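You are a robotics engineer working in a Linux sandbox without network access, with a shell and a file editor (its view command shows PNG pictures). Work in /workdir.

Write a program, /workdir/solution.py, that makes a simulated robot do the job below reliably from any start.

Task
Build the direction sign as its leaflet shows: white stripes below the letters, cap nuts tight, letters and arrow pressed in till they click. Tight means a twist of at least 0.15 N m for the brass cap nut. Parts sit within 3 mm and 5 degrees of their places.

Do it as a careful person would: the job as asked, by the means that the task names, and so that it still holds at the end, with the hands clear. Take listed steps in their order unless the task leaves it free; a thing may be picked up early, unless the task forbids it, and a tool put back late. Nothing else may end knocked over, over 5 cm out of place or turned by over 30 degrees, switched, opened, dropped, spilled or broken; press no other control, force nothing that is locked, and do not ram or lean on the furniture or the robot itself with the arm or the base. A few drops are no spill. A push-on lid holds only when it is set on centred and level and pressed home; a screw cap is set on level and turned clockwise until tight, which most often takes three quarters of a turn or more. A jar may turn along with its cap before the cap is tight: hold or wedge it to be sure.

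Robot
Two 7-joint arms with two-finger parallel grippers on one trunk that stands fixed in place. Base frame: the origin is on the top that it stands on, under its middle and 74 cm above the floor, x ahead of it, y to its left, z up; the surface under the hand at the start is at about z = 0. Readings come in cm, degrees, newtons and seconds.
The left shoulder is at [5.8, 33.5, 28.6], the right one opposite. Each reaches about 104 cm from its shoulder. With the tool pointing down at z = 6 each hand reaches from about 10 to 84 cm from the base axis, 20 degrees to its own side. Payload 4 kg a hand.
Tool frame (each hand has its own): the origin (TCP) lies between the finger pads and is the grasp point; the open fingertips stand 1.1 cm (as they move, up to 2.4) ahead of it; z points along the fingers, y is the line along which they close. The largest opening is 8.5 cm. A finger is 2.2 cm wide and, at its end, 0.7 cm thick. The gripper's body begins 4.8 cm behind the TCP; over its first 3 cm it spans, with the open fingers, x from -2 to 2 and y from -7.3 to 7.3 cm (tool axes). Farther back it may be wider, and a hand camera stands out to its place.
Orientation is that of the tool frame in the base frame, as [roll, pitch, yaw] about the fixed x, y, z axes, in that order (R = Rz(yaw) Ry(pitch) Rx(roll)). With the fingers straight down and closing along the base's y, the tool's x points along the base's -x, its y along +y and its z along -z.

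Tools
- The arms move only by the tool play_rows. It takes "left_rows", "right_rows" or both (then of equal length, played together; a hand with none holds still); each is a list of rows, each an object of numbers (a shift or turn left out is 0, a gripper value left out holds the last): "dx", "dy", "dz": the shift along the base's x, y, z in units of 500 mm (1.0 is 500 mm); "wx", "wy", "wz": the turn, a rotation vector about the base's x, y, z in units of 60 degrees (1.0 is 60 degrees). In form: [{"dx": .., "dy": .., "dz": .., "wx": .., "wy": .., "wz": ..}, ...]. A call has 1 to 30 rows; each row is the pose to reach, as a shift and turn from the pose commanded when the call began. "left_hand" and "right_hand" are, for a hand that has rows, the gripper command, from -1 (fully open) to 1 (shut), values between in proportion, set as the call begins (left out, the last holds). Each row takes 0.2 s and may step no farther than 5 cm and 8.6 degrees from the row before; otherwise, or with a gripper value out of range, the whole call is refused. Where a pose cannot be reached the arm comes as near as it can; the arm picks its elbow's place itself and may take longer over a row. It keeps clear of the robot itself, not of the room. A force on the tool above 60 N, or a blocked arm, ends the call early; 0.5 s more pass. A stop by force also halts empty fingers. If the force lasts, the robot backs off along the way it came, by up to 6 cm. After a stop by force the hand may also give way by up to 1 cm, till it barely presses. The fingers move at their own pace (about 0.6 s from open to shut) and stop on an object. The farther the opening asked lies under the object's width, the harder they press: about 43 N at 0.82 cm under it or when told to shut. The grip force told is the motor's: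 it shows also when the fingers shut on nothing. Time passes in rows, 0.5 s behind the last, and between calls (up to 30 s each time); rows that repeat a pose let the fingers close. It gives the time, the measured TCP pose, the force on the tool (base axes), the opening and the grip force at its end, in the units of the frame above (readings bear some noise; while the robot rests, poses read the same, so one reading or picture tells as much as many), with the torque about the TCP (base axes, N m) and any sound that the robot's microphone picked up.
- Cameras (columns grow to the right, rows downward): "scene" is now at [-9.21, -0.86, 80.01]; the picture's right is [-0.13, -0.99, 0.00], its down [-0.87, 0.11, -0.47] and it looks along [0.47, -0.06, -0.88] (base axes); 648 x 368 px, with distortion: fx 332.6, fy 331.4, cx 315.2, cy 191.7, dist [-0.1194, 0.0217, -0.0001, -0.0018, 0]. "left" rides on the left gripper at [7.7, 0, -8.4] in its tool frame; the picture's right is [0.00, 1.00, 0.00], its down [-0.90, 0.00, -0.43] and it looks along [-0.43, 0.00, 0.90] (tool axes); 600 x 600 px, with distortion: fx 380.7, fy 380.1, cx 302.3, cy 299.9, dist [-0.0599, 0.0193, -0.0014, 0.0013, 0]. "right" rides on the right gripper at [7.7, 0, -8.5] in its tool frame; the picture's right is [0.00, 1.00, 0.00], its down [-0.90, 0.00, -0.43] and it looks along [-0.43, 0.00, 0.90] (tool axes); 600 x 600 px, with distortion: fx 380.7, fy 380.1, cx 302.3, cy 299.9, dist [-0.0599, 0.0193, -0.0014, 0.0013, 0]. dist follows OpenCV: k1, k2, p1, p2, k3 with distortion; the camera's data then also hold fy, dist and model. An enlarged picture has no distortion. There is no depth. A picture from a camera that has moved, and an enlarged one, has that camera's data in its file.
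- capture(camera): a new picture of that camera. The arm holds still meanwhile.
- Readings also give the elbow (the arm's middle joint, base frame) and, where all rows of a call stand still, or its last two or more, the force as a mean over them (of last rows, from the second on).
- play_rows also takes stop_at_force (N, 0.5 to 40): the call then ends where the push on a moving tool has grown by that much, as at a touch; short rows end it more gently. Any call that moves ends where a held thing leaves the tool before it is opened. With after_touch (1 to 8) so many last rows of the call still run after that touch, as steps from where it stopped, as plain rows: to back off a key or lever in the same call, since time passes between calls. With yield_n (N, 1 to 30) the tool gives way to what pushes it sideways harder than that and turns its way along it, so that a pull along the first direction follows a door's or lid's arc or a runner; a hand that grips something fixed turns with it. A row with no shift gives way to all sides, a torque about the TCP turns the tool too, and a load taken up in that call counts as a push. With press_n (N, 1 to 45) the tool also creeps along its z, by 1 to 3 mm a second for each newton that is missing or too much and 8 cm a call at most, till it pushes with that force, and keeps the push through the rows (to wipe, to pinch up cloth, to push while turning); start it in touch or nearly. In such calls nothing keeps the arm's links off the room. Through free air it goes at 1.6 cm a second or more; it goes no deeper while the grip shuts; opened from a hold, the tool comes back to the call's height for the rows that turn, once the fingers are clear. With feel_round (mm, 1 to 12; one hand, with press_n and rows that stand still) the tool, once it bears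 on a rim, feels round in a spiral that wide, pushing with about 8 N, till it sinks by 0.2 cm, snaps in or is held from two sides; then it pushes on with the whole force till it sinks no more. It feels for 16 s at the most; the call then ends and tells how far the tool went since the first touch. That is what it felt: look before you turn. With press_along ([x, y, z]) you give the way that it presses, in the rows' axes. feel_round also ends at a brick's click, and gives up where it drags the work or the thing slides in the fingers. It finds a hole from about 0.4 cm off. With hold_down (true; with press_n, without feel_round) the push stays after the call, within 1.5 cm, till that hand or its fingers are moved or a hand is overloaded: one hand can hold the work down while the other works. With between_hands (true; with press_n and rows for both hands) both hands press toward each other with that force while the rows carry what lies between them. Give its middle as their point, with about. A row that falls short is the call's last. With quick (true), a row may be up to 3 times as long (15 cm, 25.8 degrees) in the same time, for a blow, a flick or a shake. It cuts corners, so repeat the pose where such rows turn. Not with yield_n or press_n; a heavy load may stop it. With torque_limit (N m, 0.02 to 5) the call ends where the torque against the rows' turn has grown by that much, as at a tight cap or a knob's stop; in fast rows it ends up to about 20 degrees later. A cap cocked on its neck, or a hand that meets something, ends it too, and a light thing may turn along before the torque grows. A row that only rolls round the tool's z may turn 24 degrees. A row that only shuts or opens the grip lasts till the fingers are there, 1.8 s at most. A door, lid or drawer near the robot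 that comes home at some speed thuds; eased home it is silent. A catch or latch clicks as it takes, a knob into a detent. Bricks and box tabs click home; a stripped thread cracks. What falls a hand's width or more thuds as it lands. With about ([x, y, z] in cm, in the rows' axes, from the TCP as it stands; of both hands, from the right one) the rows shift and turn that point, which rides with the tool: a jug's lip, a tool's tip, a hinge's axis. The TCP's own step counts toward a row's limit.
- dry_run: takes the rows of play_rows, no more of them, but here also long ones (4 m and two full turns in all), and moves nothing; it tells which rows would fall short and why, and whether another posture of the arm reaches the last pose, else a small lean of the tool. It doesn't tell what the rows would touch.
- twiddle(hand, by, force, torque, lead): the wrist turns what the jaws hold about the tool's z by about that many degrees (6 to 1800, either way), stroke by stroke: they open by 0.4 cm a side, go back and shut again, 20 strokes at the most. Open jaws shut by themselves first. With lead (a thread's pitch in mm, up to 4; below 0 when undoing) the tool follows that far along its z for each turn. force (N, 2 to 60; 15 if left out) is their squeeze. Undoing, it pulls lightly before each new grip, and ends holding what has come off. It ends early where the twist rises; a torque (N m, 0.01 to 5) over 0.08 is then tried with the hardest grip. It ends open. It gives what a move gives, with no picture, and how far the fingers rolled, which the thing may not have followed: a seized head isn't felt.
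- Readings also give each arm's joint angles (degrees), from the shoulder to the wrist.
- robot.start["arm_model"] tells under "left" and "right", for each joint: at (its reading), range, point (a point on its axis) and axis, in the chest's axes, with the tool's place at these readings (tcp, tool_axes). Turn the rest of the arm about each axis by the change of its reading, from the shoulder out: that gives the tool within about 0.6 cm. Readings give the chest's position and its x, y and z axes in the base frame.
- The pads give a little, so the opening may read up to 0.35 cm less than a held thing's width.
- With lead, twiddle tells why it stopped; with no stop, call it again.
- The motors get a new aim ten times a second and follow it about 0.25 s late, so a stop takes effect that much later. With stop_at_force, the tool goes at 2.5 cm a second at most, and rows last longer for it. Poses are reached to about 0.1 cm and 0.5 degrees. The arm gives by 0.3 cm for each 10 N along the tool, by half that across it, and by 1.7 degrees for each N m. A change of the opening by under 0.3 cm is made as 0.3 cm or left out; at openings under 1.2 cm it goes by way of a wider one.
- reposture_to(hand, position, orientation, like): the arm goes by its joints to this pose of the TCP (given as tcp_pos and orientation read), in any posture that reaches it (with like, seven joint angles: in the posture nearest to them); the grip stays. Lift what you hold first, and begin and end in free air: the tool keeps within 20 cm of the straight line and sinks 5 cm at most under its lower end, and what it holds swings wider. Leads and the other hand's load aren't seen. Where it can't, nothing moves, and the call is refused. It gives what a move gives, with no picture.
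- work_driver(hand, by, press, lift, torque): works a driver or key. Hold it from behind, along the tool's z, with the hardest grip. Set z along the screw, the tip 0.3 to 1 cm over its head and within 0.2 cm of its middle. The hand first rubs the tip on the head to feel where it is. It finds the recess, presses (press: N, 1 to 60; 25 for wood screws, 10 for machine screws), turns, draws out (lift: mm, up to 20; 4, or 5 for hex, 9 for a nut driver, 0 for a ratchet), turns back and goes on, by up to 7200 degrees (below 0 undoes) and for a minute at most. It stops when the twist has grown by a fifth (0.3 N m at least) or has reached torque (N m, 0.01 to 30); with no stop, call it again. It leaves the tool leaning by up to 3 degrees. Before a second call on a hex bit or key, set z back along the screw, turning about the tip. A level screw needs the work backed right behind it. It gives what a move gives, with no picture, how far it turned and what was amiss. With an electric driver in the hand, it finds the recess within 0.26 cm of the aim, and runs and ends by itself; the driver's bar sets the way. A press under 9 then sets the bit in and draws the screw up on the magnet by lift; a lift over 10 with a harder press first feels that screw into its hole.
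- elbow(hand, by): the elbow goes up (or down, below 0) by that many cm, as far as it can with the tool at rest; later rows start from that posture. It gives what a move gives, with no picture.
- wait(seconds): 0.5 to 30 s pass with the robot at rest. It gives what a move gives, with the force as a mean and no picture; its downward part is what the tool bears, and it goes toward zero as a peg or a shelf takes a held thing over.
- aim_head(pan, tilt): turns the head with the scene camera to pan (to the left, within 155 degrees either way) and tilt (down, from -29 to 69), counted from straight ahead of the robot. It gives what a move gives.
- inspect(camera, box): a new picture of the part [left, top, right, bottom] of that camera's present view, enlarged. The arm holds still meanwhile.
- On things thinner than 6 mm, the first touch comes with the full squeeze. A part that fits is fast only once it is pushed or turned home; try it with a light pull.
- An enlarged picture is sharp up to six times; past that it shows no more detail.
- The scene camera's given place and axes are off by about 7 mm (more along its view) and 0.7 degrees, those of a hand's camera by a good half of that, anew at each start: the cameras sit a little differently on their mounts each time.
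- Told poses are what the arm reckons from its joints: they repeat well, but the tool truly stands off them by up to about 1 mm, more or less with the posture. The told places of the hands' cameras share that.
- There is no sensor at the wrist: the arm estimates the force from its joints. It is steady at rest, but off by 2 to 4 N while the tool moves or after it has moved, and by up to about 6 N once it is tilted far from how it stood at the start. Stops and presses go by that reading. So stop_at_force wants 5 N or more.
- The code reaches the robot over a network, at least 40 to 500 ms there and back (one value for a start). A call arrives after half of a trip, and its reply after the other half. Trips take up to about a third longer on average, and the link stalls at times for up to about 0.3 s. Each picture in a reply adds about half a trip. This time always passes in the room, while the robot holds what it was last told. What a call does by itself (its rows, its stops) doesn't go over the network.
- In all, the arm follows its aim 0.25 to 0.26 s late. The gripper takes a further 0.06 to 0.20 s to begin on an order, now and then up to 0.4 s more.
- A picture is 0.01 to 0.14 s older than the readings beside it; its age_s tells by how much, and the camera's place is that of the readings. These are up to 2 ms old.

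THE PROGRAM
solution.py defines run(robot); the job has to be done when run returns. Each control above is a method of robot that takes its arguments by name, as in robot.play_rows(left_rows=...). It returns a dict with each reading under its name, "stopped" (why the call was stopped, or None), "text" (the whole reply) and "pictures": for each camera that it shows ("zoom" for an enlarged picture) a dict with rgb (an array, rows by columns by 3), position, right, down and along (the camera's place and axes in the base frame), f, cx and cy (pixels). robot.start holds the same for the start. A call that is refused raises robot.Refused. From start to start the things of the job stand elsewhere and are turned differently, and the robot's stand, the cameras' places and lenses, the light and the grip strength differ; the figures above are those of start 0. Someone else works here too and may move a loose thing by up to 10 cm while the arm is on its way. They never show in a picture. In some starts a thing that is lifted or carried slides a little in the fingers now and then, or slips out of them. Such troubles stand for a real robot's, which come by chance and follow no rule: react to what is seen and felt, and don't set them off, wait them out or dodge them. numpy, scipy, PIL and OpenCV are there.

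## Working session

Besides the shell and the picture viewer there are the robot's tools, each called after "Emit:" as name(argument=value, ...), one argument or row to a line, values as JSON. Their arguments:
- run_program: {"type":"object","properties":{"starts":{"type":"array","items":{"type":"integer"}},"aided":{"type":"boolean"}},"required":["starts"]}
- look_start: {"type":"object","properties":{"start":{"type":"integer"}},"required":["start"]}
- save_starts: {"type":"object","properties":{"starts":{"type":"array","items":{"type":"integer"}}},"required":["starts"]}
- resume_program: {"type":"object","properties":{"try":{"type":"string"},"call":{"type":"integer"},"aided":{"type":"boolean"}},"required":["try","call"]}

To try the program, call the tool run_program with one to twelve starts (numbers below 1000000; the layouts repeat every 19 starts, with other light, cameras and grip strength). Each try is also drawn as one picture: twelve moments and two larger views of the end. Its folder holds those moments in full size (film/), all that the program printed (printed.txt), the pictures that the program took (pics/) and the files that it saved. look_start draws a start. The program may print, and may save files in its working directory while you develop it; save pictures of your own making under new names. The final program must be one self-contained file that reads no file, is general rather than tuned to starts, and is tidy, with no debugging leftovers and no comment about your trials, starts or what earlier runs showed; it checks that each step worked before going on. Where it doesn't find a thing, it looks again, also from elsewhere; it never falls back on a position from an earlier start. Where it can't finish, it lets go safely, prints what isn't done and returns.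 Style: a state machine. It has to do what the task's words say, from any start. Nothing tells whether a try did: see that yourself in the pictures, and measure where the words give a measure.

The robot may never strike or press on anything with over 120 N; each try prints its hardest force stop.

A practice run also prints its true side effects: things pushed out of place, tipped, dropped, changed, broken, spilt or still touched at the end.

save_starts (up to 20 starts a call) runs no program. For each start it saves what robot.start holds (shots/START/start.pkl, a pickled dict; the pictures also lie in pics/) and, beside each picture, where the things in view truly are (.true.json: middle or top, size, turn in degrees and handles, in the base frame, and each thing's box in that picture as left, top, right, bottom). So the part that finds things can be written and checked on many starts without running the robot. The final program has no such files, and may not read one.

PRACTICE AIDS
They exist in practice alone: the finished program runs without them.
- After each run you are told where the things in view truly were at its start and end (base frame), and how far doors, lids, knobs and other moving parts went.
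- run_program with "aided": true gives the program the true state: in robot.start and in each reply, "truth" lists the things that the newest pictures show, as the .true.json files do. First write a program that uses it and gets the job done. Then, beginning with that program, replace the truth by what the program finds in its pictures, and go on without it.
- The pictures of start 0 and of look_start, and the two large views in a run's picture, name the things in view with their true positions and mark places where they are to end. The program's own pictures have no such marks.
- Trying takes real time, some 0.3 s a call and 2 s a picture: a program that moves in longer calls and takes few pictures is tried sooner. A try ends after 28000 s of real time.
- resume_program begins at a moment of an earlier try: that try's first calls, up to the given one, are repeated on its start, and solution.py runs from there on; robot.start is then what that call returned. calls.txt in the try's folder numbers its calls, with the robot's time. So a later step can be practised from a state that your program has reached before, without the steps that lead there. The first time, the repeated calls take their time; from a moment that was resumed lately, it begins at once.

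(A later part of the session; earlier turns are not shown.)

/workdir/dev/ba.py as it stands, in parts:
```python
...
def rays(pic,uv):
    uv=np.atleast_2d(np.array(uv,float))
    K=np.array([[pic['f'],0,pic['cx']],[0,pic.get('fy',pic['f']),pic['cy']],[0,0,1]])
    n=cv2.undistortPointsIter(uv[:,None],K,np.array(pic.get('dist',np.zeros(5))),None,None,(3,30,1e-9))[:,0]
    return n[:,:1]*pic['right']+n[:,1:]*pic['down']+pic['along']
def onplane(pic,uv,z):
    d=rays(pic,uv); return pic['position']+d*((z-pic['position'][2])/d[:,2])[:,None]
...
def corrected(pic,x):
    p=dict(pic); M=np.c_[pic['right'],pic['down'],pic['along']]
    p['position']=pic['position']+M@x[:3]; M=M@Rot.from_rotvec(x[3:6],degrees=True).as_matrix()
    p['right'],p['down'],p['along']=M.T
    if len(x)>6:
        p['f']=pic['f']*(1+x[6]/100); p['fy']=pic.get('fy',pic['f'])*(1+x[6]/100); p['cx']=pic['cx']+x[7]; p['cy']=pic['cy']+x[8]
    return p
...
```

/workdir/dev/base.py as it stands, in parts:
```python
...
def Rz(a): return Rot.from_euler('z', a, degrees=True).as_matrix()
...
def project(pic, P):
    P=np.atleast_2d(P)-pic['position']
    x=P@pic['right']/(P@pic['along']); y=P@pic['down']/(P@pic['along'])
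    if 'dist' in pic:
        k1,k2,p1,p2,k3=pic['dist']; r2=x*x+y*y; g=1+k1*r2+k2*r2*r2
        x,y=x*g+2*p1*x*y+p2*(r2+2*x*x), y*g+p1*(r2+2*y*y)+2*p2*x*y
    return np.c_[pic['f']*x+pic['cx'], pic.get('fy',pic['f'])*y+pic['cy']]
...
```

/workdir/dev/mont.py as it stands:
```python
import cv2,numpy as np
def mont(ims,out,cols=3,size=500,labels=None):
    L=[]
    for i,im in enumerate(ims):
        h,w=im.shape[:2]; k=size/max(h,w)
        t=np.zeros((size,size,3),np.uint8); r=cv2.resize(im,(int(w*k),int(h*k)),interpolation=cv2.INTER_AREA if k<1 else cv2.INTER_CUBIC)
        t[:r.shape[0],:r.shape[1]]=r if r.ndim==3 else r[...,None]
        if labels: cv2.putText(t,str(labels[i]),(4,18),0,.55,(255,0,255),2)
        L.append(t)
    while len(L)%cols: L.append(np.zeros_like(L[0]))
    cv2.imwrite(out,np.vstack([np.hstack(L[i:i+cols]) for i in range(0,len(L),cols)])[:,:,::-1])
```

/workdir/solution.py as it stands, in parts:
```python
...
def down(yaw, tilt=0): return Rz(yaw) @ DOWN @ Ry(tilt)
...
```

View /workdir/view/a.png

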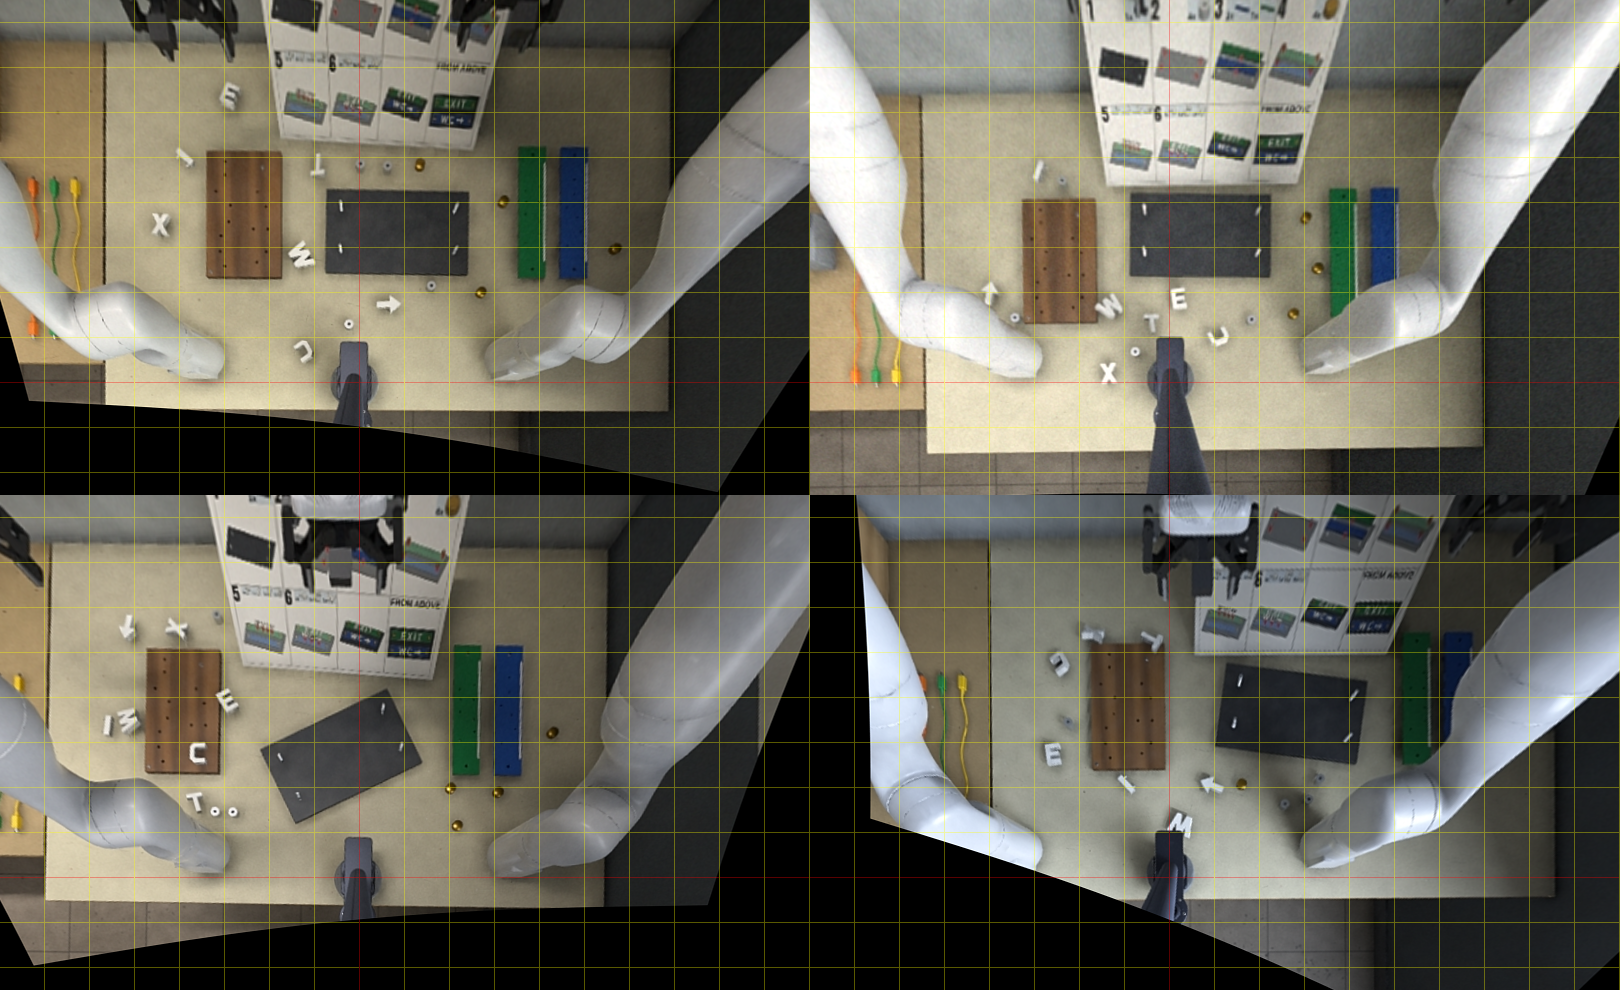

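```bash
cd /workdir; cat > dev/m1.py <<'EOF'
import sys,json; sys.path.insert(0,'dev')
from ba import *
from mont import mont
def load(f):
    d=json.load(open(f+'.json')); d={k:(np.array(v) if isinstance(v,list) else v) for k,v in d.items()}; d['rgb']=cv2.imread(f+'.png')[:,:,::-1].copy(); return d
CR=np.array([-0.087,-0.009,0.735,-0.636,-0.145,-0.537]);CL=np.array([0.036,0.083,0.194,-0.177,0.09,0.239])
def tri(obs):
    A=np.zeros((3,3));b=np.zeros(3)
    for p,uv in obs:
        d=rays(p,uv)[0]; d/=np.linalg.norm(d); M=np.eye(3)-np.outer(d,d); A+=M; b+=M@p['position']
    return np.linalg.solve(A,b)
if __name__=='__main__':
    a=corrected(load('runs/003_start0/pics/006_right'),CR); z=load('runs/003_start0/pics/003_zoom')
    b=corrected(pickle.load(open('shots/0/start.pkl','rb'))['pictures']['right'],CR)
    print('foot r',tri([(a,(136,207)),(b,(254,230))]),tri([(a,(136,207)),(z,(537,338))]))
    print('foot l',tri([(a,(575,230)),(z,(138,359))]),onplane(a,(575,230),0.2))
    print('top r',tri([(a,(103,556)),(z,(556,21))]))
    print('mid r',tri([(a,(133,365)),(b,(246,383))]))
    S=pickle.load(open('runs/006_start0/S.pkl','rb')); st=S.pop('start')
    for k in ('L0','L4','L7','L11','R1','R7','R10','S9'):
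        h='left' if k[0]=='L' else 'right'; m=st['arm_model'][h]; R=np.eye(3); t=np.zeros(3)
        for q,q0,p,ax in zip(S[k]['q'],m['at'],m['point'],m['axis']):
            Ri=Rot.from_rotvec(np.array(ax)*(q-q0),degrees=True).as_matrix(); t=t+R@(p-Ri@p); R=R@Ri
        print(k,R@m['tcp']+t+st['chest position']-S[k]['tcp'][0],Rot.from_matrix(R@np.array(m['tool_axes']).T@S[k]['tcp'][1].T).as_rotvec(degrees=True))
    for h in ('left','right'):
        m=st['arm_model'][h]; R=np.eye(3); t=np.zeros(3)
        for q0,p,ax in zip(m['at'],m['point'],m['axis']):
            print(h,R@p+t,R@ax)
            Ri=Rot.from_rotvec(np.array(ax)*(0-q0),degrees=True).as_matrix(); t=t+R@(p-Ri@p); R=R@Ri
        print(R@m['tcp']+t,(R@np.array(m['tool_axes']).T).round(2).tolist())
    S=pickle.load(open('runs/005_start0/S.pkl','rb'))
    def rect_pose(pic,c,R,half=3.2,res=80):
        u=np.arange(-half,half,1/res); X,Y=np.meshgrid(u,-u)
        uv=project(pic,c+np.c_[X.ravel(),Y.ravel(),0*X.ravel()]@R.T).astype(np.float32).reshape(*X.shape,2)
        im=cv2.remap(pic['rgb'],uv[...,0],uv[...,1],cv2.INTER_CUBIC); g=im.copy()
        for k in np.arange(-3,3.1,.5):
            i=int(round((k+half)*res)); col=(255,0,0) if k%1==0 else (0,0,255); g[i]=col; g[:,i]=col
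        return cv2.addWeighted(im,.7,g,.3,0)
    ims=[rect_pose(corrected(S['e_top'],CL),np.array([61.9,26.9,2]),Rz(-113)),rect_pose(corrected(S['x_top'],CL),np.array([34.1,41.6,2]),Rz(-93)),
      rect_pose(corrected(S['arrow_top'],CR),np.array([17,-7,2]),Rz(-90),3.2)]
    R=Rz(-150)@Rot.from_rotvec(np.array([3.0,-2.9,0])/4.17*13,degrees=True).as_matrix()
    ims.append(rect_pose(corrected(S['w_top'],CL),np.array([27.6,11.8,.9])+R[:,2],R))
    mont(ims,'view/a.png',2,512)
EOF
python3 dev/m1.py
```

```text
foot r [ 51.573 -25.561   0.605] [ 50.419 -24.919   1.647]
foot l [54.62  17.616 -0.783] [[53.859 16.72   0.2  ]]
top r [ 66.452 -26.231  26.552]
mid r [ 58.112 -24.657  13.215]
L0 [-0.016 -0.011  0.017] [0.011 0.019 0.018]
L4 [-0.02  -0.002  0.013] [ 0.065 -0.058 -0.062]
L7 [ 0.029 -0.012  0.035] [ 0.068 -0.06  -0.079]
L11 [-0.016  0.005 -0.022] [-0.012  0.03  -0.038]
R1 [ 0.07  -0.033  0.015] [ 0.056 -0.057 -0.052]
R7 [-0.012  0.006 -0.024] [0.027 0.024 0.002]
R10 [0.019 0.031 0.034] [ 0.078  0.009 -0.026]
S9 [-0.012 -0.013  0.002] [-0.055  0.046  0.086]
left [  6.    33.   -12.83] [ 0.  0. -1.]
left [ 5.996 33.534  0.   ] [0. 1. 0.]
left [ 6.002 34.177 21.047] [-0. -0.  1.]
left [ 6.003 33.537 42.079] [0. 1. 0.]
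left [ 5.998 32.901 62.919] [0. 0. 1.]
left [ 5.998 32.88  73.507] [ 0.  1. -0.]
left [ 5.992 32.861 90.257] [ 0. -0.  1.]
[  5.992  32.854 104.457] [[-1.0, -0.0, 0.0], [0.0, -1.0, -0.0], [0.0, -0.0, 1.0]]
right [  6.   -33.   -12.83] [0. 0. 1.]
right [  5.994 -33.534   0.   ] [-0.  1.  0.]
right [  5.993 -34.178  21.044] [ 0.  0. -1.]
right [  5.997 -33.54   42.079] [-0.  1. -0.]
right [  5.989 -32.904  62.92 ] [ 0.  0. -1.]
right [  5.994 -32.882  73.517] [-0.  1.  0.]
right [  5.991 -32.866  90.257] [ 0.  0. -1.]
[  5.99  -32.863 104.467] [[-1.0, 0.0, -0.0], [-0.0, -1.0, -0.0], [-0.0, -0.0, 1.0]]
```

View /workdir/view/a.png

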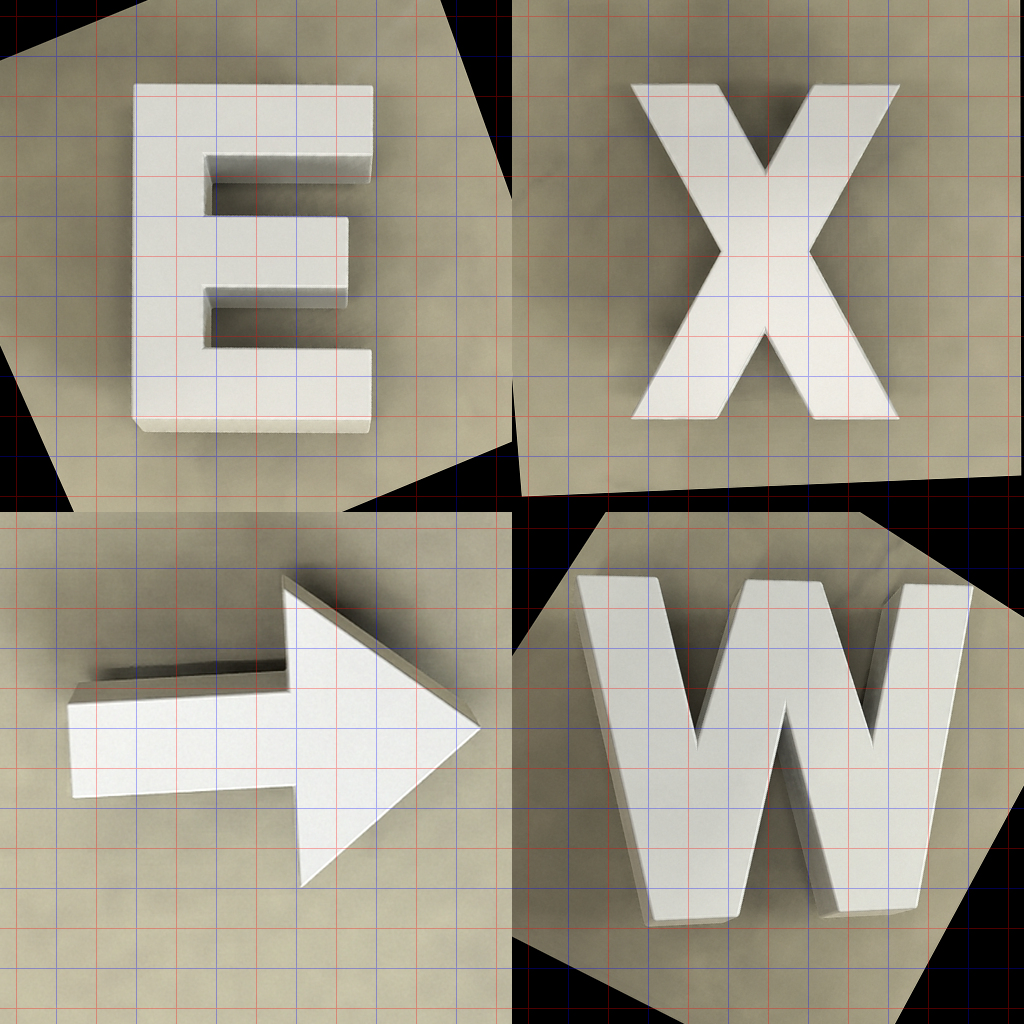

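```bash
cd /workdir
mkdir -p src; cat > src/10_geometry.py <<'EOF'
import math

import cv2
import numpy as np
from scipy.spatial.transform import Rotation

# Lengths are in cm, angles in degrees, poses are 4 x 4 matrices in the robot's base frame.

HANDS = ("left", "right")


# ---------------------------------------------------------------- geometry

def turn(vector):
    """Rotation matrix of a rotation vector."""
    return cv2.Rodrigues(np.radians(np.asarray(vector, float)))[0]


def turn_vector(matrix):
    return Rotation.from_matrix(matrix[..., :3, :3]).as_rotvec(degrees=True)


def pose(position=(0, 0, 0), rotation=None):
    result = np.eye(4)
    result[:3, 3] = position
    if rotation is not None:
        result[:3, :3] = rotation
    return result


def spin(x=0.0, y=0.0, z=0.0):
    return pose(rotation=turn((x, y, z)))


def shift(x=0.0, y=0.0, z=0.0):
    return pose((x, y, z))


def inverse(frame):
    return pose(-frame[:3, :3].T @ frame[:3, 3], frame[:3, :3].T)


def apply(frame, points):
    return np.asarray(points, float) @ frame[:3, :3].T + frame[:3, 3]


def unit(vectors):
    vectors = np.asarray(vectors, float)
    return vectors / np.maximum(np.linalg.norm(vectors, axis=-1, keepdims=True), 1e-9)


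def heading(frame):
    return math.degrees(math.atan2(frame[1, 0], frame[0, 0]))


def angle_between(a, b):
    return math.degrees(math.acos(np.clip(unit(a) @ unit(b), -1, 1)))


def distance(a, b):
    return float(np.linalg.norm(a[:3, 3] - b[:3, 3]))


def box_gap(points, low, high):
    """Signed distance of points from an axis-parallel box."""
    outside = np.maximum(np.asarray(low) - points, points - np.asarray(high))
    return np.linalg.norm(np.maximum(outside, 0), axis=-1) + np.minimum(outside.max(axis=-1), 0)


def pointing_down(position, yaw=0.0, tilt=0.0):
    """Tool pose with the fingers down. At yaw 0 the hand camera is on the robot's side and
    looks ahead; a positive tilt raises the camera's side of the hand."""
    return pose(position) @ spin(z=yaw) @ spin(y=180) @ spin(y=tilt)

EOF
cat > src/20_arm.py <<'EOF'

# ---------------------------------------------------------------- the arms

# Spheres (x, y, z, radius) round the hand in the tool frame; the finger pads are treated apart.
HAND_SPHERES = np.array([
    (0, 0, -24, 4.5), (0, 0, -19, 4.5), (0, 0, -15, 4.3), (0, 0, -11, 4.0), (0, 0, -7, 3.2),
    (5.2, 2.8, -17, 2.4), (5.2, -2.8, -17, 2.4), (7.9, 0, -9.6, 2.3),
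    (0, 5.0, -6.5, 2.4), (0, -5.0, -6.5, 2.4), (0, 4.6, -3, 2.1), (0, -4.6, -3, 2.1)], float)
# Spheres along the links: (joint from, joint to, fraction, radius).
LINK_SPHERES = np.array([
    (1, 3, 0.0, 6.5), (1, 3, 0.2, 5.0), (1, 3, 0.4, 4.8), (1, 3, 0.6, 4.8), (1, 3, 0.8, 5.0),
    (3, 5, 0.0, 6.5), (3, 5, 0.25, 4.8), (3, 5, 0.5, 4.2), (3, 5, 0.75, 4.2), (3, 5, 1.0, 5.2)])
MAST_SPHERES = np.array(
    [(0, 0, 0, 5.5)] + [(0, 0, z, 3.6) for z in range(4, 36, 4)]
    + [(-2 - 1.0 * k, 0, 34 + 5 * k, 3.6) for k in range(8)] + [(-10, 0, 80, 8.0)], float)


class Arm:
    """Kinematics of one arm; the methods take many postures at once."""

    def __init__(self, name, start):
        model = start["arm_model"][name]
        chest = pose(start["chest position"], np.array(start["chest axes"]).T)
        self.name = name
        self.at = np.array(model["at"])
        self.limits = np.array(model["range"])
        self.points = apply(chest, model["point"])
        self.axes = unit(np.array(model["axis"]) @ chest[:3, :3].T)
        self.tool = chest @ pose(model["tcp"], Rotation.from_matrix(np.array(model["tool_axes"]).T).as_matrix())
        points, axes, tool = (value[0] for value in self.chain(np.zeros(7)))
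        self.signs = np.sign(axes[:, 1] + axes[:, 2])
        self.shoulder = np.array([points[0, 0], points[0, 1], points[1, 2]])
        self.upper, self.fore = points[3, 2] - points[1, 2], points[5, 2] - points[3, 2]
        self.hand_length = tool[2, 3] - points[5, 2]
        self.foot_spheres = np.array([(*self.shoulder[:2], z, 4.8) for z in range(0, 25, 4)])

    def chain(self, postures):
        """Joint points, joint axes and tool poses."""
        postures = np.atleast_2d(postures)
        count = len(postures)
        turns = Rotation.from_rotvec(((postures - self.at)[..., None] * self.axes).reshape(-1, 3), degrees=True)
        turns = turns.as_matrix().reshape(count, 7, 3, 3)
        frame = np.tile(np.eye(4), (count, 1, 1))
        step = frame.copy()
        points, axes = np.empty((count, 7, 3)), np.empty((count, 7, 3))
        for j in range(7):
            points[:, j] = frame[:, :3, :3] @ self.points[j] + frame[:, :3, 3]
            axes[:, j] = frame[:, :3, :3] @ self.axes[j]
            step[:, :3, :3] = turns[:, j]
            step[:, :3, 3] = self.points[j] - turns[:, j] @ self.points[j]
            frame = frame @ step
        return points, axes, frame @ self.tool

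    def spheres(self, postures):
        """Centres (postures x spheres x 3) and radii of the spheres that cover the moving links."""
        points, _, tools = self.chain(postures)
        first, second = points[:, LINK_SPHERES[:, 0].astype(int)], points[:, LINK_SPHERES[:, 1].astype(int)]
        links = first + (second - first) * LINK_SPHERES[:, 2, None]
        hand = HAND_SPHERES[:, :3] @ tools[:, :3, :3].transpose(0, 2, 1) + tools[:, None, :3, 3]
        return np.concatenate([links, hand], axis=1), np.r_[LINK_SPHERES[:, 3], HAND_SPHERES[:, 3]]

    def settle(self, postures, target):
        """Newton steps from the postures to the tool pose; also tells which of them got there."""
        postures = np.array(np.atleast_2d(postures), float)
        for step in range(7):
            points, axes, tools = self.chain(postures)
            twist = np.radians(turn_vector(target[:3, :3] @ tools[:, :3, :3].transpose(0, 2, 1)))
            error = np.c_[target[:3, 3] - tools[:, :3, 3], 30 * twist]
            reached = np.abs(error).max(axis=1) < 0.03
            if reached.all() or step == 6:
                break
            jacobian = np.concatenate([np.cross(axes, tools[:, None, :3, 3] - points), 30 * axes], axis=2)
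            normal = jacobian.transpose(0, 2, 1) @ jacobian + 0.05 * np.eye(6)
            postures += np.clip(np.degrees((jacobian @ np.linalg.solve(normal, error[..., None]))[..., 0]), -20, 20)
        return postures, reached

    def limit_room(self, postures):
        return np.minimum(postures - self.limits[:, 0], self.limits[:, 1] - postures).min(axis=-1)

    def postures_for(self, target):
        """Postures that reach a tool pose, with the elbow's swivel from its highest place."""
        line = target[:3, 3] - self.hand_length * target[:3, 2] - self.shoulder
        span = np.linalg.norm(line)
        if not 23.5 < span < self.upper + self.fore - 0.25:
            return np.zeros((0, 7)), np.zeros(0)
        line = line / span
        swivels = np.array([0, 12, -12, 25, -25, 40, -40, 55, -55, 70, -70], float)
        up = unit(np.array([0, 0, 1.0]) - line[2] * line)
        out = np.cos(np.radians(swivels))[:, None] * up + np.sin(np.radians(swivels))[:, None] * np.cross(line, up)
        rise = math.acos((self.upper ** 2 + span ** 2 - self.fore ** 2) / (2 * self.upper * span))
        bend = 180 - math.degrees(math.acos((self.upper ** 2 + self.fore ** 2 - span ** 2) / (2 * self.upper * self.fore)))
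        upper, hinge = math.cos(rise) * line + math.sin(rise) * out, np.cross(out, line)
        elbow = np.stack([np.cross(hinge, upper), hinge, upper], axis=2)
        wrist = (elbow @ turn((0, bend, 0))).transpose(0, 2, 1) @ target[:3, :3] @ turn((0, 0, 180))
        guesses = np.c_[self.euler(elbow), np.full(len(swivels), bend), self.euler(wrist)]
        behind = np.abs(guesses[:, 2]) > 95
        guesses[behind, :3] = guesses[behind, :3] * (1, -1, 1) + (180, 0, 180)
        postures, reached = self.settle((guesses * self.signs + 180) % 360 - 180, target)
        keep = reached & (self.limit_room(postures) > 2)
        return postures[keep], swivels[keep]

    @staticmethod
    def euler(matrices):
        """Angles about z, y, z."""
        return np.degrees(np.c_[np.arctan2(matrices[:, 1, 2], matrices[:, 0, 2]),
                                np.arccos(np.clip(matrices[:, 2, 2], -1, 1)),
                                np.arctan2(matrices[:, 2, 1], -matrices[:, 2, 0])])

EOF
cat > mk.sh <<'EOF'
#!/bin/bash
cd /workdir; cat src/*.py > solution.py; cp solution.py dev/sol.py; for f in "$@"; do cat "$f" >> solution.py; done; python3 -m py_compile solution.py && wc -l solution.py
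EOF
chmod +x mk.sh; mkdir -p exp; cat > exp/e1.py <<'EOF'
import pickle, time
def run(robot):
    arms={h:Arm(h,robot.start) for h in HANDS}; S={}
    st={'r':robot.start}
    def cur(h): r=st['r']; return pose(r[h+'_tcp_pos'],Rotation.from_euler('xyz',r[h+'_orientation'],degrees=True).as_matrix())
    def goq(h,q):
        T=arms[h].chain(q)[2][0]; q0=np.array(st['r'][h+'_joint angles']); t0=st['r']['clock']
        try: r=robot.reposture_to(hand=h,position=T[:3,3].tolist(),orientation=Rotation.from_matrix(T[:3,:3]).as_euler('xyz',degrees=True).tolist(),like=[float(v) for v in q])
        except robot.Refused as e: print('refused',h,np.round(q),e); return
        st['r']=r
        print(h,'dq',np.abs(q-q0).max().round(),'dt',round(r['clock']-t0,1),'q',np.round(q),'err',np.abs(np.array(r[h+'_joint angles'])-q).max().round(1),'perr',round(distance(cur(h),T),2),r['stopped'])
    def go(h,T):
        q,s=arms[h].postures_for(T)
        if len(q)==0: print('no ik',T[:3,3]); return
        goq(h,q[0])
    def shot(h,n): z=robot.capture(camera=h)['pictures'][h]; S[n]=z
    def rows(h,d,n,**kw):
        st['r']=robot.play_rows(**{h+'_rows':[dict(dx=d[0]*i/n/50,dy=d[1]*i/n/50,dz=d[2]*i/n/50) for i in list(range(1,n+1))+[n]]},**kw); return st['r']
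    go('right',pointing_down((38,-33,26),10))
    goq('right',np.array([0,-25,0,75,0,112,0.]))
    goq('right',np.array([0,-25,0,110,0,95,150.]))
    goq('right',np.array([0,-25,0,75,0,112,0.]))
    go('left',pointing_down((40,30,20),20))
    go('left',pointing_down((30,15,20),-150+360,-40)); shot('left','mast1')
    go('left',pointing_down((25,0,25),175,-45)); shot('left','mast2')
    go('left',pointing_down((25,0,35),175,-70)); shot('left','mast3')
    go('left',pointing_down((40,30,20),90))
    go('left',pointing_down((56,45,6),20))
    for g in (-1,-.5,0,.25,.5,.75,.9,1):
        r=rows('left',(0,0,0),4,left_hand=g); w=r['left_gripper_width']
        S[f'g{g}']=robot.capture(camera='left')['pictures']['left']; S[f'g{g}']['w']=w; S[f'g{g}']['tcp']=cur('left')
        r=rows('left',(0,0,3-r['left_tcp_pos'][2]),2)
        r=rows('left',(0,0,-2.5),25,stop_at_force=6)
        print('g',g,'w',w,'touch z',r['left_tcp_pos'],r['left_force'],r['left_gripper_width'],r['stopped'])
        r=robot.wait(seconds=0.5); print('    ',r['left_tcp_pos'],r['left_force'])
        r=rows('left',(0,0,4),2)
    print(r['text'])
    go('left',pointing_down((40,30,20),20))
    go('left',pointing_down((36,15,22),-60,-55))
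    rows('left',(0,0,0),4,left_hand=-1)
    go('right',pointing_down((38,-33,26),10))
    go('right',pointing_down((45,-12,12),30)); rows('right',(0,0,0),4,right_hand=0); shot('left','grip1'); S['grip1']['other']=cur('right')
    go('right',pointing_down((45,-12,12),120)); shot('left','grip2'); S['grip2']['other']=cur('right')
    pickle.dump(S,open('S.pkl','wb'))
EOF
./mk.sh exp/e1.py; cd dev; python3 -c "
from sol import *
import pickle,time
st=pickle.load(open('../shots/0/start.pkl','rb'))
for h in HANDS:
  a=Arm(h,st); t=time.time(); q,s=a.postures_for(pointing_down((40,0,10),20)); print(time.time()-t,s,q.round()[:3])
  print(a.chain([0,-25,0,75,0,112,0.])[2].round(2))
"
```

```text
226 solution.py
0.0029702186584472656 [  0.  12. -12.  25. -25.  40. -40.  55. -55.  70. -70.] [[ 44.  36.   0.  98.   0.  46. 116.]
 [ 57.  37.  20.  98. -16.  48. 130.]
 [ 31.  38. -19.  97.  16.  48. 102.]]
[[[ 0.95 -0.    0.31 21.86]
  [-0.   -1.   -0.   32.84]
  [ 0.31  0.   -0.95 57.49]
  [ 0.    0.    0.    1.  ]]]
0.0016388893127441406 [  0.  12. -12.  25.  40. -40.  55. -55.  70. -70.] [[ 44.  36.  -0.  98.   0.  46. 156.]
 [ 31.  38. -19.  97.  16.  48. 142.]
 [ 57.  37.  20.  98. -16.  48. 170.]]
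[[[  0.95   0.     0.31  21.85]
  [  0.    -1.     0.   -32.86]
  [  0.31  -0.    -0.95  57.49]
  [  0.     0.     0.     1.  ]]]
```

Emit:
run_program(
  starts=[0],
  aided=true,
)

```text
start 0: the program ran to its end; ended at 204 s after 69 calls; force stops 0; side effects: none; picture: runs/007_start0/film.png
truly, at the start (base frame, cm): dark sign backplate middle [33.3, -9.1, 2.2], turned -91.0 degrees; green sign slat middle [37.2, -38.0, 1.9], turned 0.0 degrees; blue sign slat middle [37.2, -47.0, 1.9], turned 0.0 degrees; standoff barrel middle [21.5, -16.5, 0.9], turned -173.0 degrees; standoff barrel middle [13.1, 1.3, 0.9], turned -54.0 degrees; standoff barrel middle [47.4, -1.1, 0.9], turned 20.0 degrees; standoff barrel middle [47.1, -7.0, 0.9], turned 109.0 degrees; brass cap nut middle [48.1, -14.1, 0.7], turned -158.0 degrees; brass cap nut middle [40.3, -32.3, 0.7], turned 98.0 degrees; brass cap nut middle [30.2, -57.0, 0.7], turned -40.0 degrees; brass cap nut middle [20.5, -27.5, 0.7], turned -156.0 degrees; white letter e middle [61.9, 26.9, 1.0], turned -113.0 degrees; white letter x middle [34.1, 41.6, 1.0], turned -93.0 degrees; white letter i middle [48.7, 37.0, 0.6], turned 139.0 degrees; white letter t middle [47.3, 7.8, 0.8], turned 86.0 degrees; white letter w middle [27.6, 11.8, 0.9], turned -150.0 degrees
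truly, at the end (base frame, cm): dark sign backplate middle [33.3, -9.1, 2.2], turned -91.0 degrees; green sign slat middle [37.2, -38.0, 1.9], turned 0.0 degrees; blue sign slat middle [37.2, -47.0, 1.9], turned 0.0 degrees; standoff barrel middle [21.5, -16.5, 0.9], turned -173.0 degrees; standoff barrel middle [13.1, 1.3, 0.9], turned -54.0 degrees; standoff barrel middle [47.4, -1.1, 0.9], turned 20.0 degrees; standoff barrel middle [47.1, -7.0, 0.9], turned 109.0 degrees; brass cap nut middle [48.1, -14.1, 0.7], turned -158.0 degrees; brass cap nut middle [40.3, -32.3, 0.7], turned 98.0 degrees; brass cap nut middle [20.5, -27.5, 0.7], turned -156.0 degrees; white letter e middle [61.9, 26.9, 1.0], turned -113.0 degrees; white letter x middle [34.1, 41.6, 1.0], turned -93.0 degrees; white letter i middle [48.7, 37.0, 0.6], turned 139.0 degrees; white letter t middle [47.3, 7.8, 0.8], turned 86.0 degrees; white letter w middle [27.6, 11.8, 0.9], turned -150.0 degrees; white letter c middle [7.3, 10.7, 0.9], turned 121.0 degrees
.2, 0.9, 0.8]
g 0.25 w 3.25 touch z [55.98, 45.01, 2.32] [0.5, 1.7, 0.2] 3.25 stopped in row 11 (left hand): the force on the tool changed by as much as was asked; the commanded pose now lies on the row's line, as far along as the tool got
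     [56.01, 45.01, 2.32] [0.8, 1.6, -0.3]
g 0.5 w 2.13 touch z [56.02, 44.93, 2.41] [-0.2, 2.2, 1.1] 2.13 stopped in row 9 (left hand): the force on the tool changed by as much as was asked; the commanded pose now lies on the row's line, as far along as the tool got
     [56.03, 44.94, 2.41] [0.0, 2.1, 0.7]
g 0.75 w 1.04 touch z [56.02, 44.95, 2.43] [-0.5, 0.1, 1.0] 1.04 stopped in row 10 (left hand): the force on the tool changed by as much as was asked; the commanded pose now lies on the row's line, as far along as the tool got
     [56.04, 44.95, 2.43] [-0.4, 0.0, 0.6]
g 0.9 w 0.47 touch z [56.02, 45.02, 2.41] [-0.3, 0.4, 1.3] 0.47 stopped in row 11 (left hand): the force on the tool changed by as much as was asked; the commanded pose now lies on the row's line, as far along as the tool got
     [56.04, 45.02, 2.41] [-0.2, 0.3, 0.8]
g 1 w 0.0 touch z [55.99, 45.0, 2.41] [-0.3, 0.4, 0.9] 0.0 stopped in row 11 (left hand): the force on the tool changed by as much as was asked; the commanded pose now lies on the row's line, as far along as the tool got
     [56.02, 45.0, 2.41] [0.0, 0.5, 0.5]
clock: 155.2
left_tcp_pos: [56.03, 45.03, 6.41]
left_orientation: [179.9, 0.2, -159.8]
left_force: [-0.6, -0.7, -1.1]
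left_ft_torque: [-0.09, -0.09, -0.09]
left_gripper_width: 0.0
left_finger_force: 33.6
left_joint angles: [-27.0, 45.8, -22.6, 90.3, 21.9, 48.2, 155.7]
left_elbow: [32.4, 47.2, 58.09]
right_tcp_pos: [21.87, -32.84, 57.49]
right_orientation: [179.8, -17.8, 0.2]
right_force: [0.3, 0.0, 0.1]
right_ft_torque: [-0.01, -0.17, -0.32]
right_gripper_width: 8.53
right_finger_force: 0.0
right_joint angles: [-0.6, -24.8, -0.3, 74.9, -0.1, 112.2, 0.4]
right_elbow: [-11.7, -33.4, 66.8]
left joints allow a turn about the tool's z of: [50.0, -360.0]
chest position: [-0.01, -0.0, 28.58]
chest axes: [[1.0, 0.0, 0.0], [0.0, 1.0, 0.0], [0.0, 0.0, 1.0]]
head pan, tilt: [-7.3, 61.8]
left dq 34.0 dt 2.5 q [  5.  12.   0. 114.  -0.  53. 155.] err 1.9 perr 0.1 None
no ik [36. 15. 22.]
right dq 170.0 dt 9.5 q [  -0.    5.    0.  111.   -0.   64. -170.] err 3.2 perr 0.05 None
right dq 337.0 dt 17.8 q [ 14.  33. -22. 102.  16.  48. 167.] err 1.3 perr 0.05 None
right dq 254.0 dt 14.1 q [ 28.  31.   0. 103.   0.  46. -88.] err 1.8 perr 0.04 None
```

```bash
cd /workdir; head -20 runs/007_start0/printed.txt | cut -c1-170; python3 -c "
import pickle,sys; sys.path.insert(0,'dev')
from mont import *
S=pickle.load(open('runs/007_start0/S.pkl','rb'))
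n=['mast1','mast2','mast3','grip1','grip2','g0']
mont([S[k]['rgb'] for k in n],'view/a.png',3,500,n)
"
```

```text
right dq 312.0 dt 16.6 q [  -0.    5.    0.  111.   -0.   64. -170.] err 2.2 perr 0.05 None
right dq 170.0 dt 9.4 q [  0. -25.   0.  75.   0. 112.   0.] err 0.6 perr 0.01 None
right dq 151.0 dt 8.5 q [  0. -25.   0. 110.   0.  95. 150.] err 2.5 perr 0.06 None
right dq 148.0 dt 8.4 q [  0. -25.   0.  75.   0. 112.   0.] err 0.6 perr 0.02 None
left dq 43.0 dt 2.8 q [  5.  12.   0. 114.  -0.  53. 155.] err 1.9 perr 0.04 None
left dq 183.0 dt 10.2 q [ 11.  28.   0. 107. -25.  79. -28.] err 0.2 perr 0.06 None
left dq 29.0 dt 2.7 q [ 40.  38.   0.  80. -25. 100. -31.] err 1.0 perr 0.07 None
left dq 64.0 dt 4.1 q [ 12.  62. -65.  64. -11. 113. -72.] err 3.3 perr 0.03 None
left dq 155.0 dt 9.1 q [  5.  12.   0. 114.  -0.  53.  85.] err 1.5 perr 0.02 None
left dq 76.0 dt 4.8 q [-24.  45. -17.  90.  16.  47. 160.] err 0.9 perr 0.07 None
g -1 w 8.53 touch z [56.0, 45.02, 1.08] [-0.8, -0.1, 1.3] 8.53 stopped in row 24 (left hand): the force on the tool changed by as much as was asked; the commanded pose no
     [56.03, 45.01, 1.08] [-0.5, -0.2, 1.1]
g -0.5 w 6.45 touch z [56.0, 45.02, 1.79] [-1.8, 0.1, 0.9] 6.45 stopped in row 16 (left hand): the force on the tool changed by as much as was asked; the commanded pose n
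     [56.02, 45.02, 1.79] [-1.6, 0.0, 0.6]
g 0 w 4.24 touch z [55.98, 45.0, 2.23] [-0.3, 1.0, 1.1] 4.24 stopped in row 13 (left hand): the force on the tool changed by as much as was asked; the commanded pose now 
     [56.0, 45.0, 2.23] [-0.2, 0.9, 0.8]
g 0.25 w 3.25 touch z [55.98, 45.01, 2.32] [0.5, 1.7, 0.2] 3.25 stopped in row 11 (left hand): the force on the tool changed by as much as was asked; the commanded pose n
     [56.01, 45.01, 2.32] [0.8, 1.6, -0.3]
g 0.5 w 2.13 touch z [56.02, 44.93, 2.41] [-0.2, 2.2, 1.1] 2.13 stopped in row 9 (left hand): the force on the tool changed by as much as was asked; the commanded pose no
     [56.03, 44.94, 2.41] [0.0, 2.1, 0.7]
```

View /workdir/view/a.png

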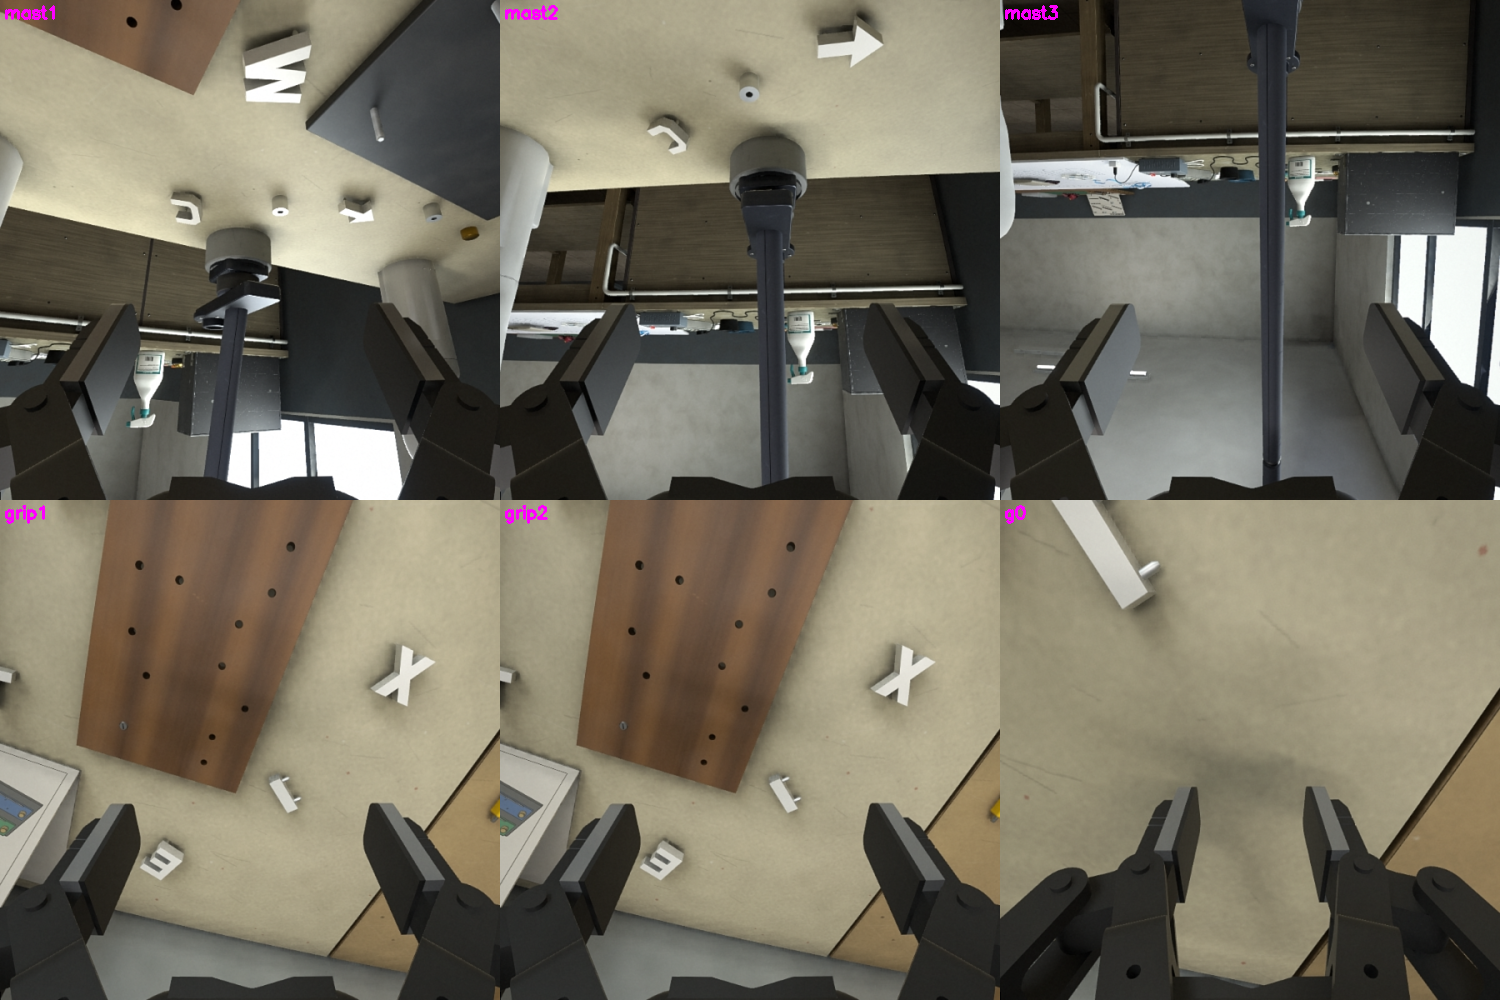

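```bash
cd /workdir
python3 -c "
import sys; sys.path.insert(0,'dev')
from m1 import *
S=pickle.load(open('runs/007_start0/S.pkl','rb'))
a,b,c=[corrected(S[f'mast{i}'],CL) for i in (1,2,3)]
def y0(p,uv,y=0):
    d=rays(p,np.array(uv)*1.2)[0]; return p['position']+d*(y-p['position'][1])/d[1]
for uv in ((237,308),(228,380),(215,475),(243,232),(250,290),(205,318)): print(uv,y0(a,uv))
print(tri([(a,np.array((279,286))*1.2),(b,np.array((293,205))*1.2)]),tri([(a,np.array((240,284))*1.2),(b,np.array((246,207))*1.2)]))
print(onplane(b,np.array([[230,160],[305,160],[268,138]])*1.2,0))
z=json.load(open('runs/007_start0/pics/000_scene.json'))
"; ls -la --time-style=full-iso runs/007_start0/ | head; ls -la --time-style=full-iso solution.py; ls runs/007_start0/film
```

```text
(237, 308) [-0.087  0.    10.422]
(228, 380) [-2.5    0.    20.062]
(215, 475) [-5.869  0.    31.995]
(243, 232) [ 1.531  0.    -1.125]
(250, 290) [3.695 0.    8.745]
(205, 318) [-12.302   0.      9.585]
[ 5.796 -2.97   9.046] [4.711 2.245 8.923]
[[ 0.463  4.963  0.   ]
 [-0.393 -5.104 -0.   ]
 [ 4.514 -0.302  0.   ]]
total 15032
drwxr-xr-x 4 agent agent     4096 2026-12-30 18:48:45.353542279 +0000 .
drwxr-xr-x 8 agent agent     4096 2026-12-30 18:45:40.989534503 +0000 ..
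-rw-r--r-- 1 agent agent 14048065 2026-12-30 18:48:37.181541935 +0000 S.pkl
-rw-r--r-- 1 agent agent     1391 1970-01-01 00:00:00.000000000 +0000 calls.txt
drwxr-xr-x 2 agent agent     4096 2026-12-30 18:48:45.341542279 +0000 film
-rw-r--r-- 1 agent agent  1299117 1970-01-01 00:00:00.000000000 +0000 film.png
drwxr-xr-x 2 agent agent     4096 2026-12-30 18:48:37.161411594 +0000 pics
-rw-r--r-- 1 agent agent     4127 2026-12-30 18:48:35.903725085 +0000 printed.txt
-rw-r--r-- 1 agent agent    11036 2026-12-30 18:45:40.995467381 +0000 solution.py
-rw-r--r-- 1 agent agent 11036 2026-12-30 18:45:29.089534001 +0000 solution.py
00_0s.png
01_26s.png
02_43s.png
03_63s.png
04_78s.png
05_91s.png
06_109s.png
07_122s.png
08_137s.png
09_153s.png
10_187s.png
11_204s.png
```

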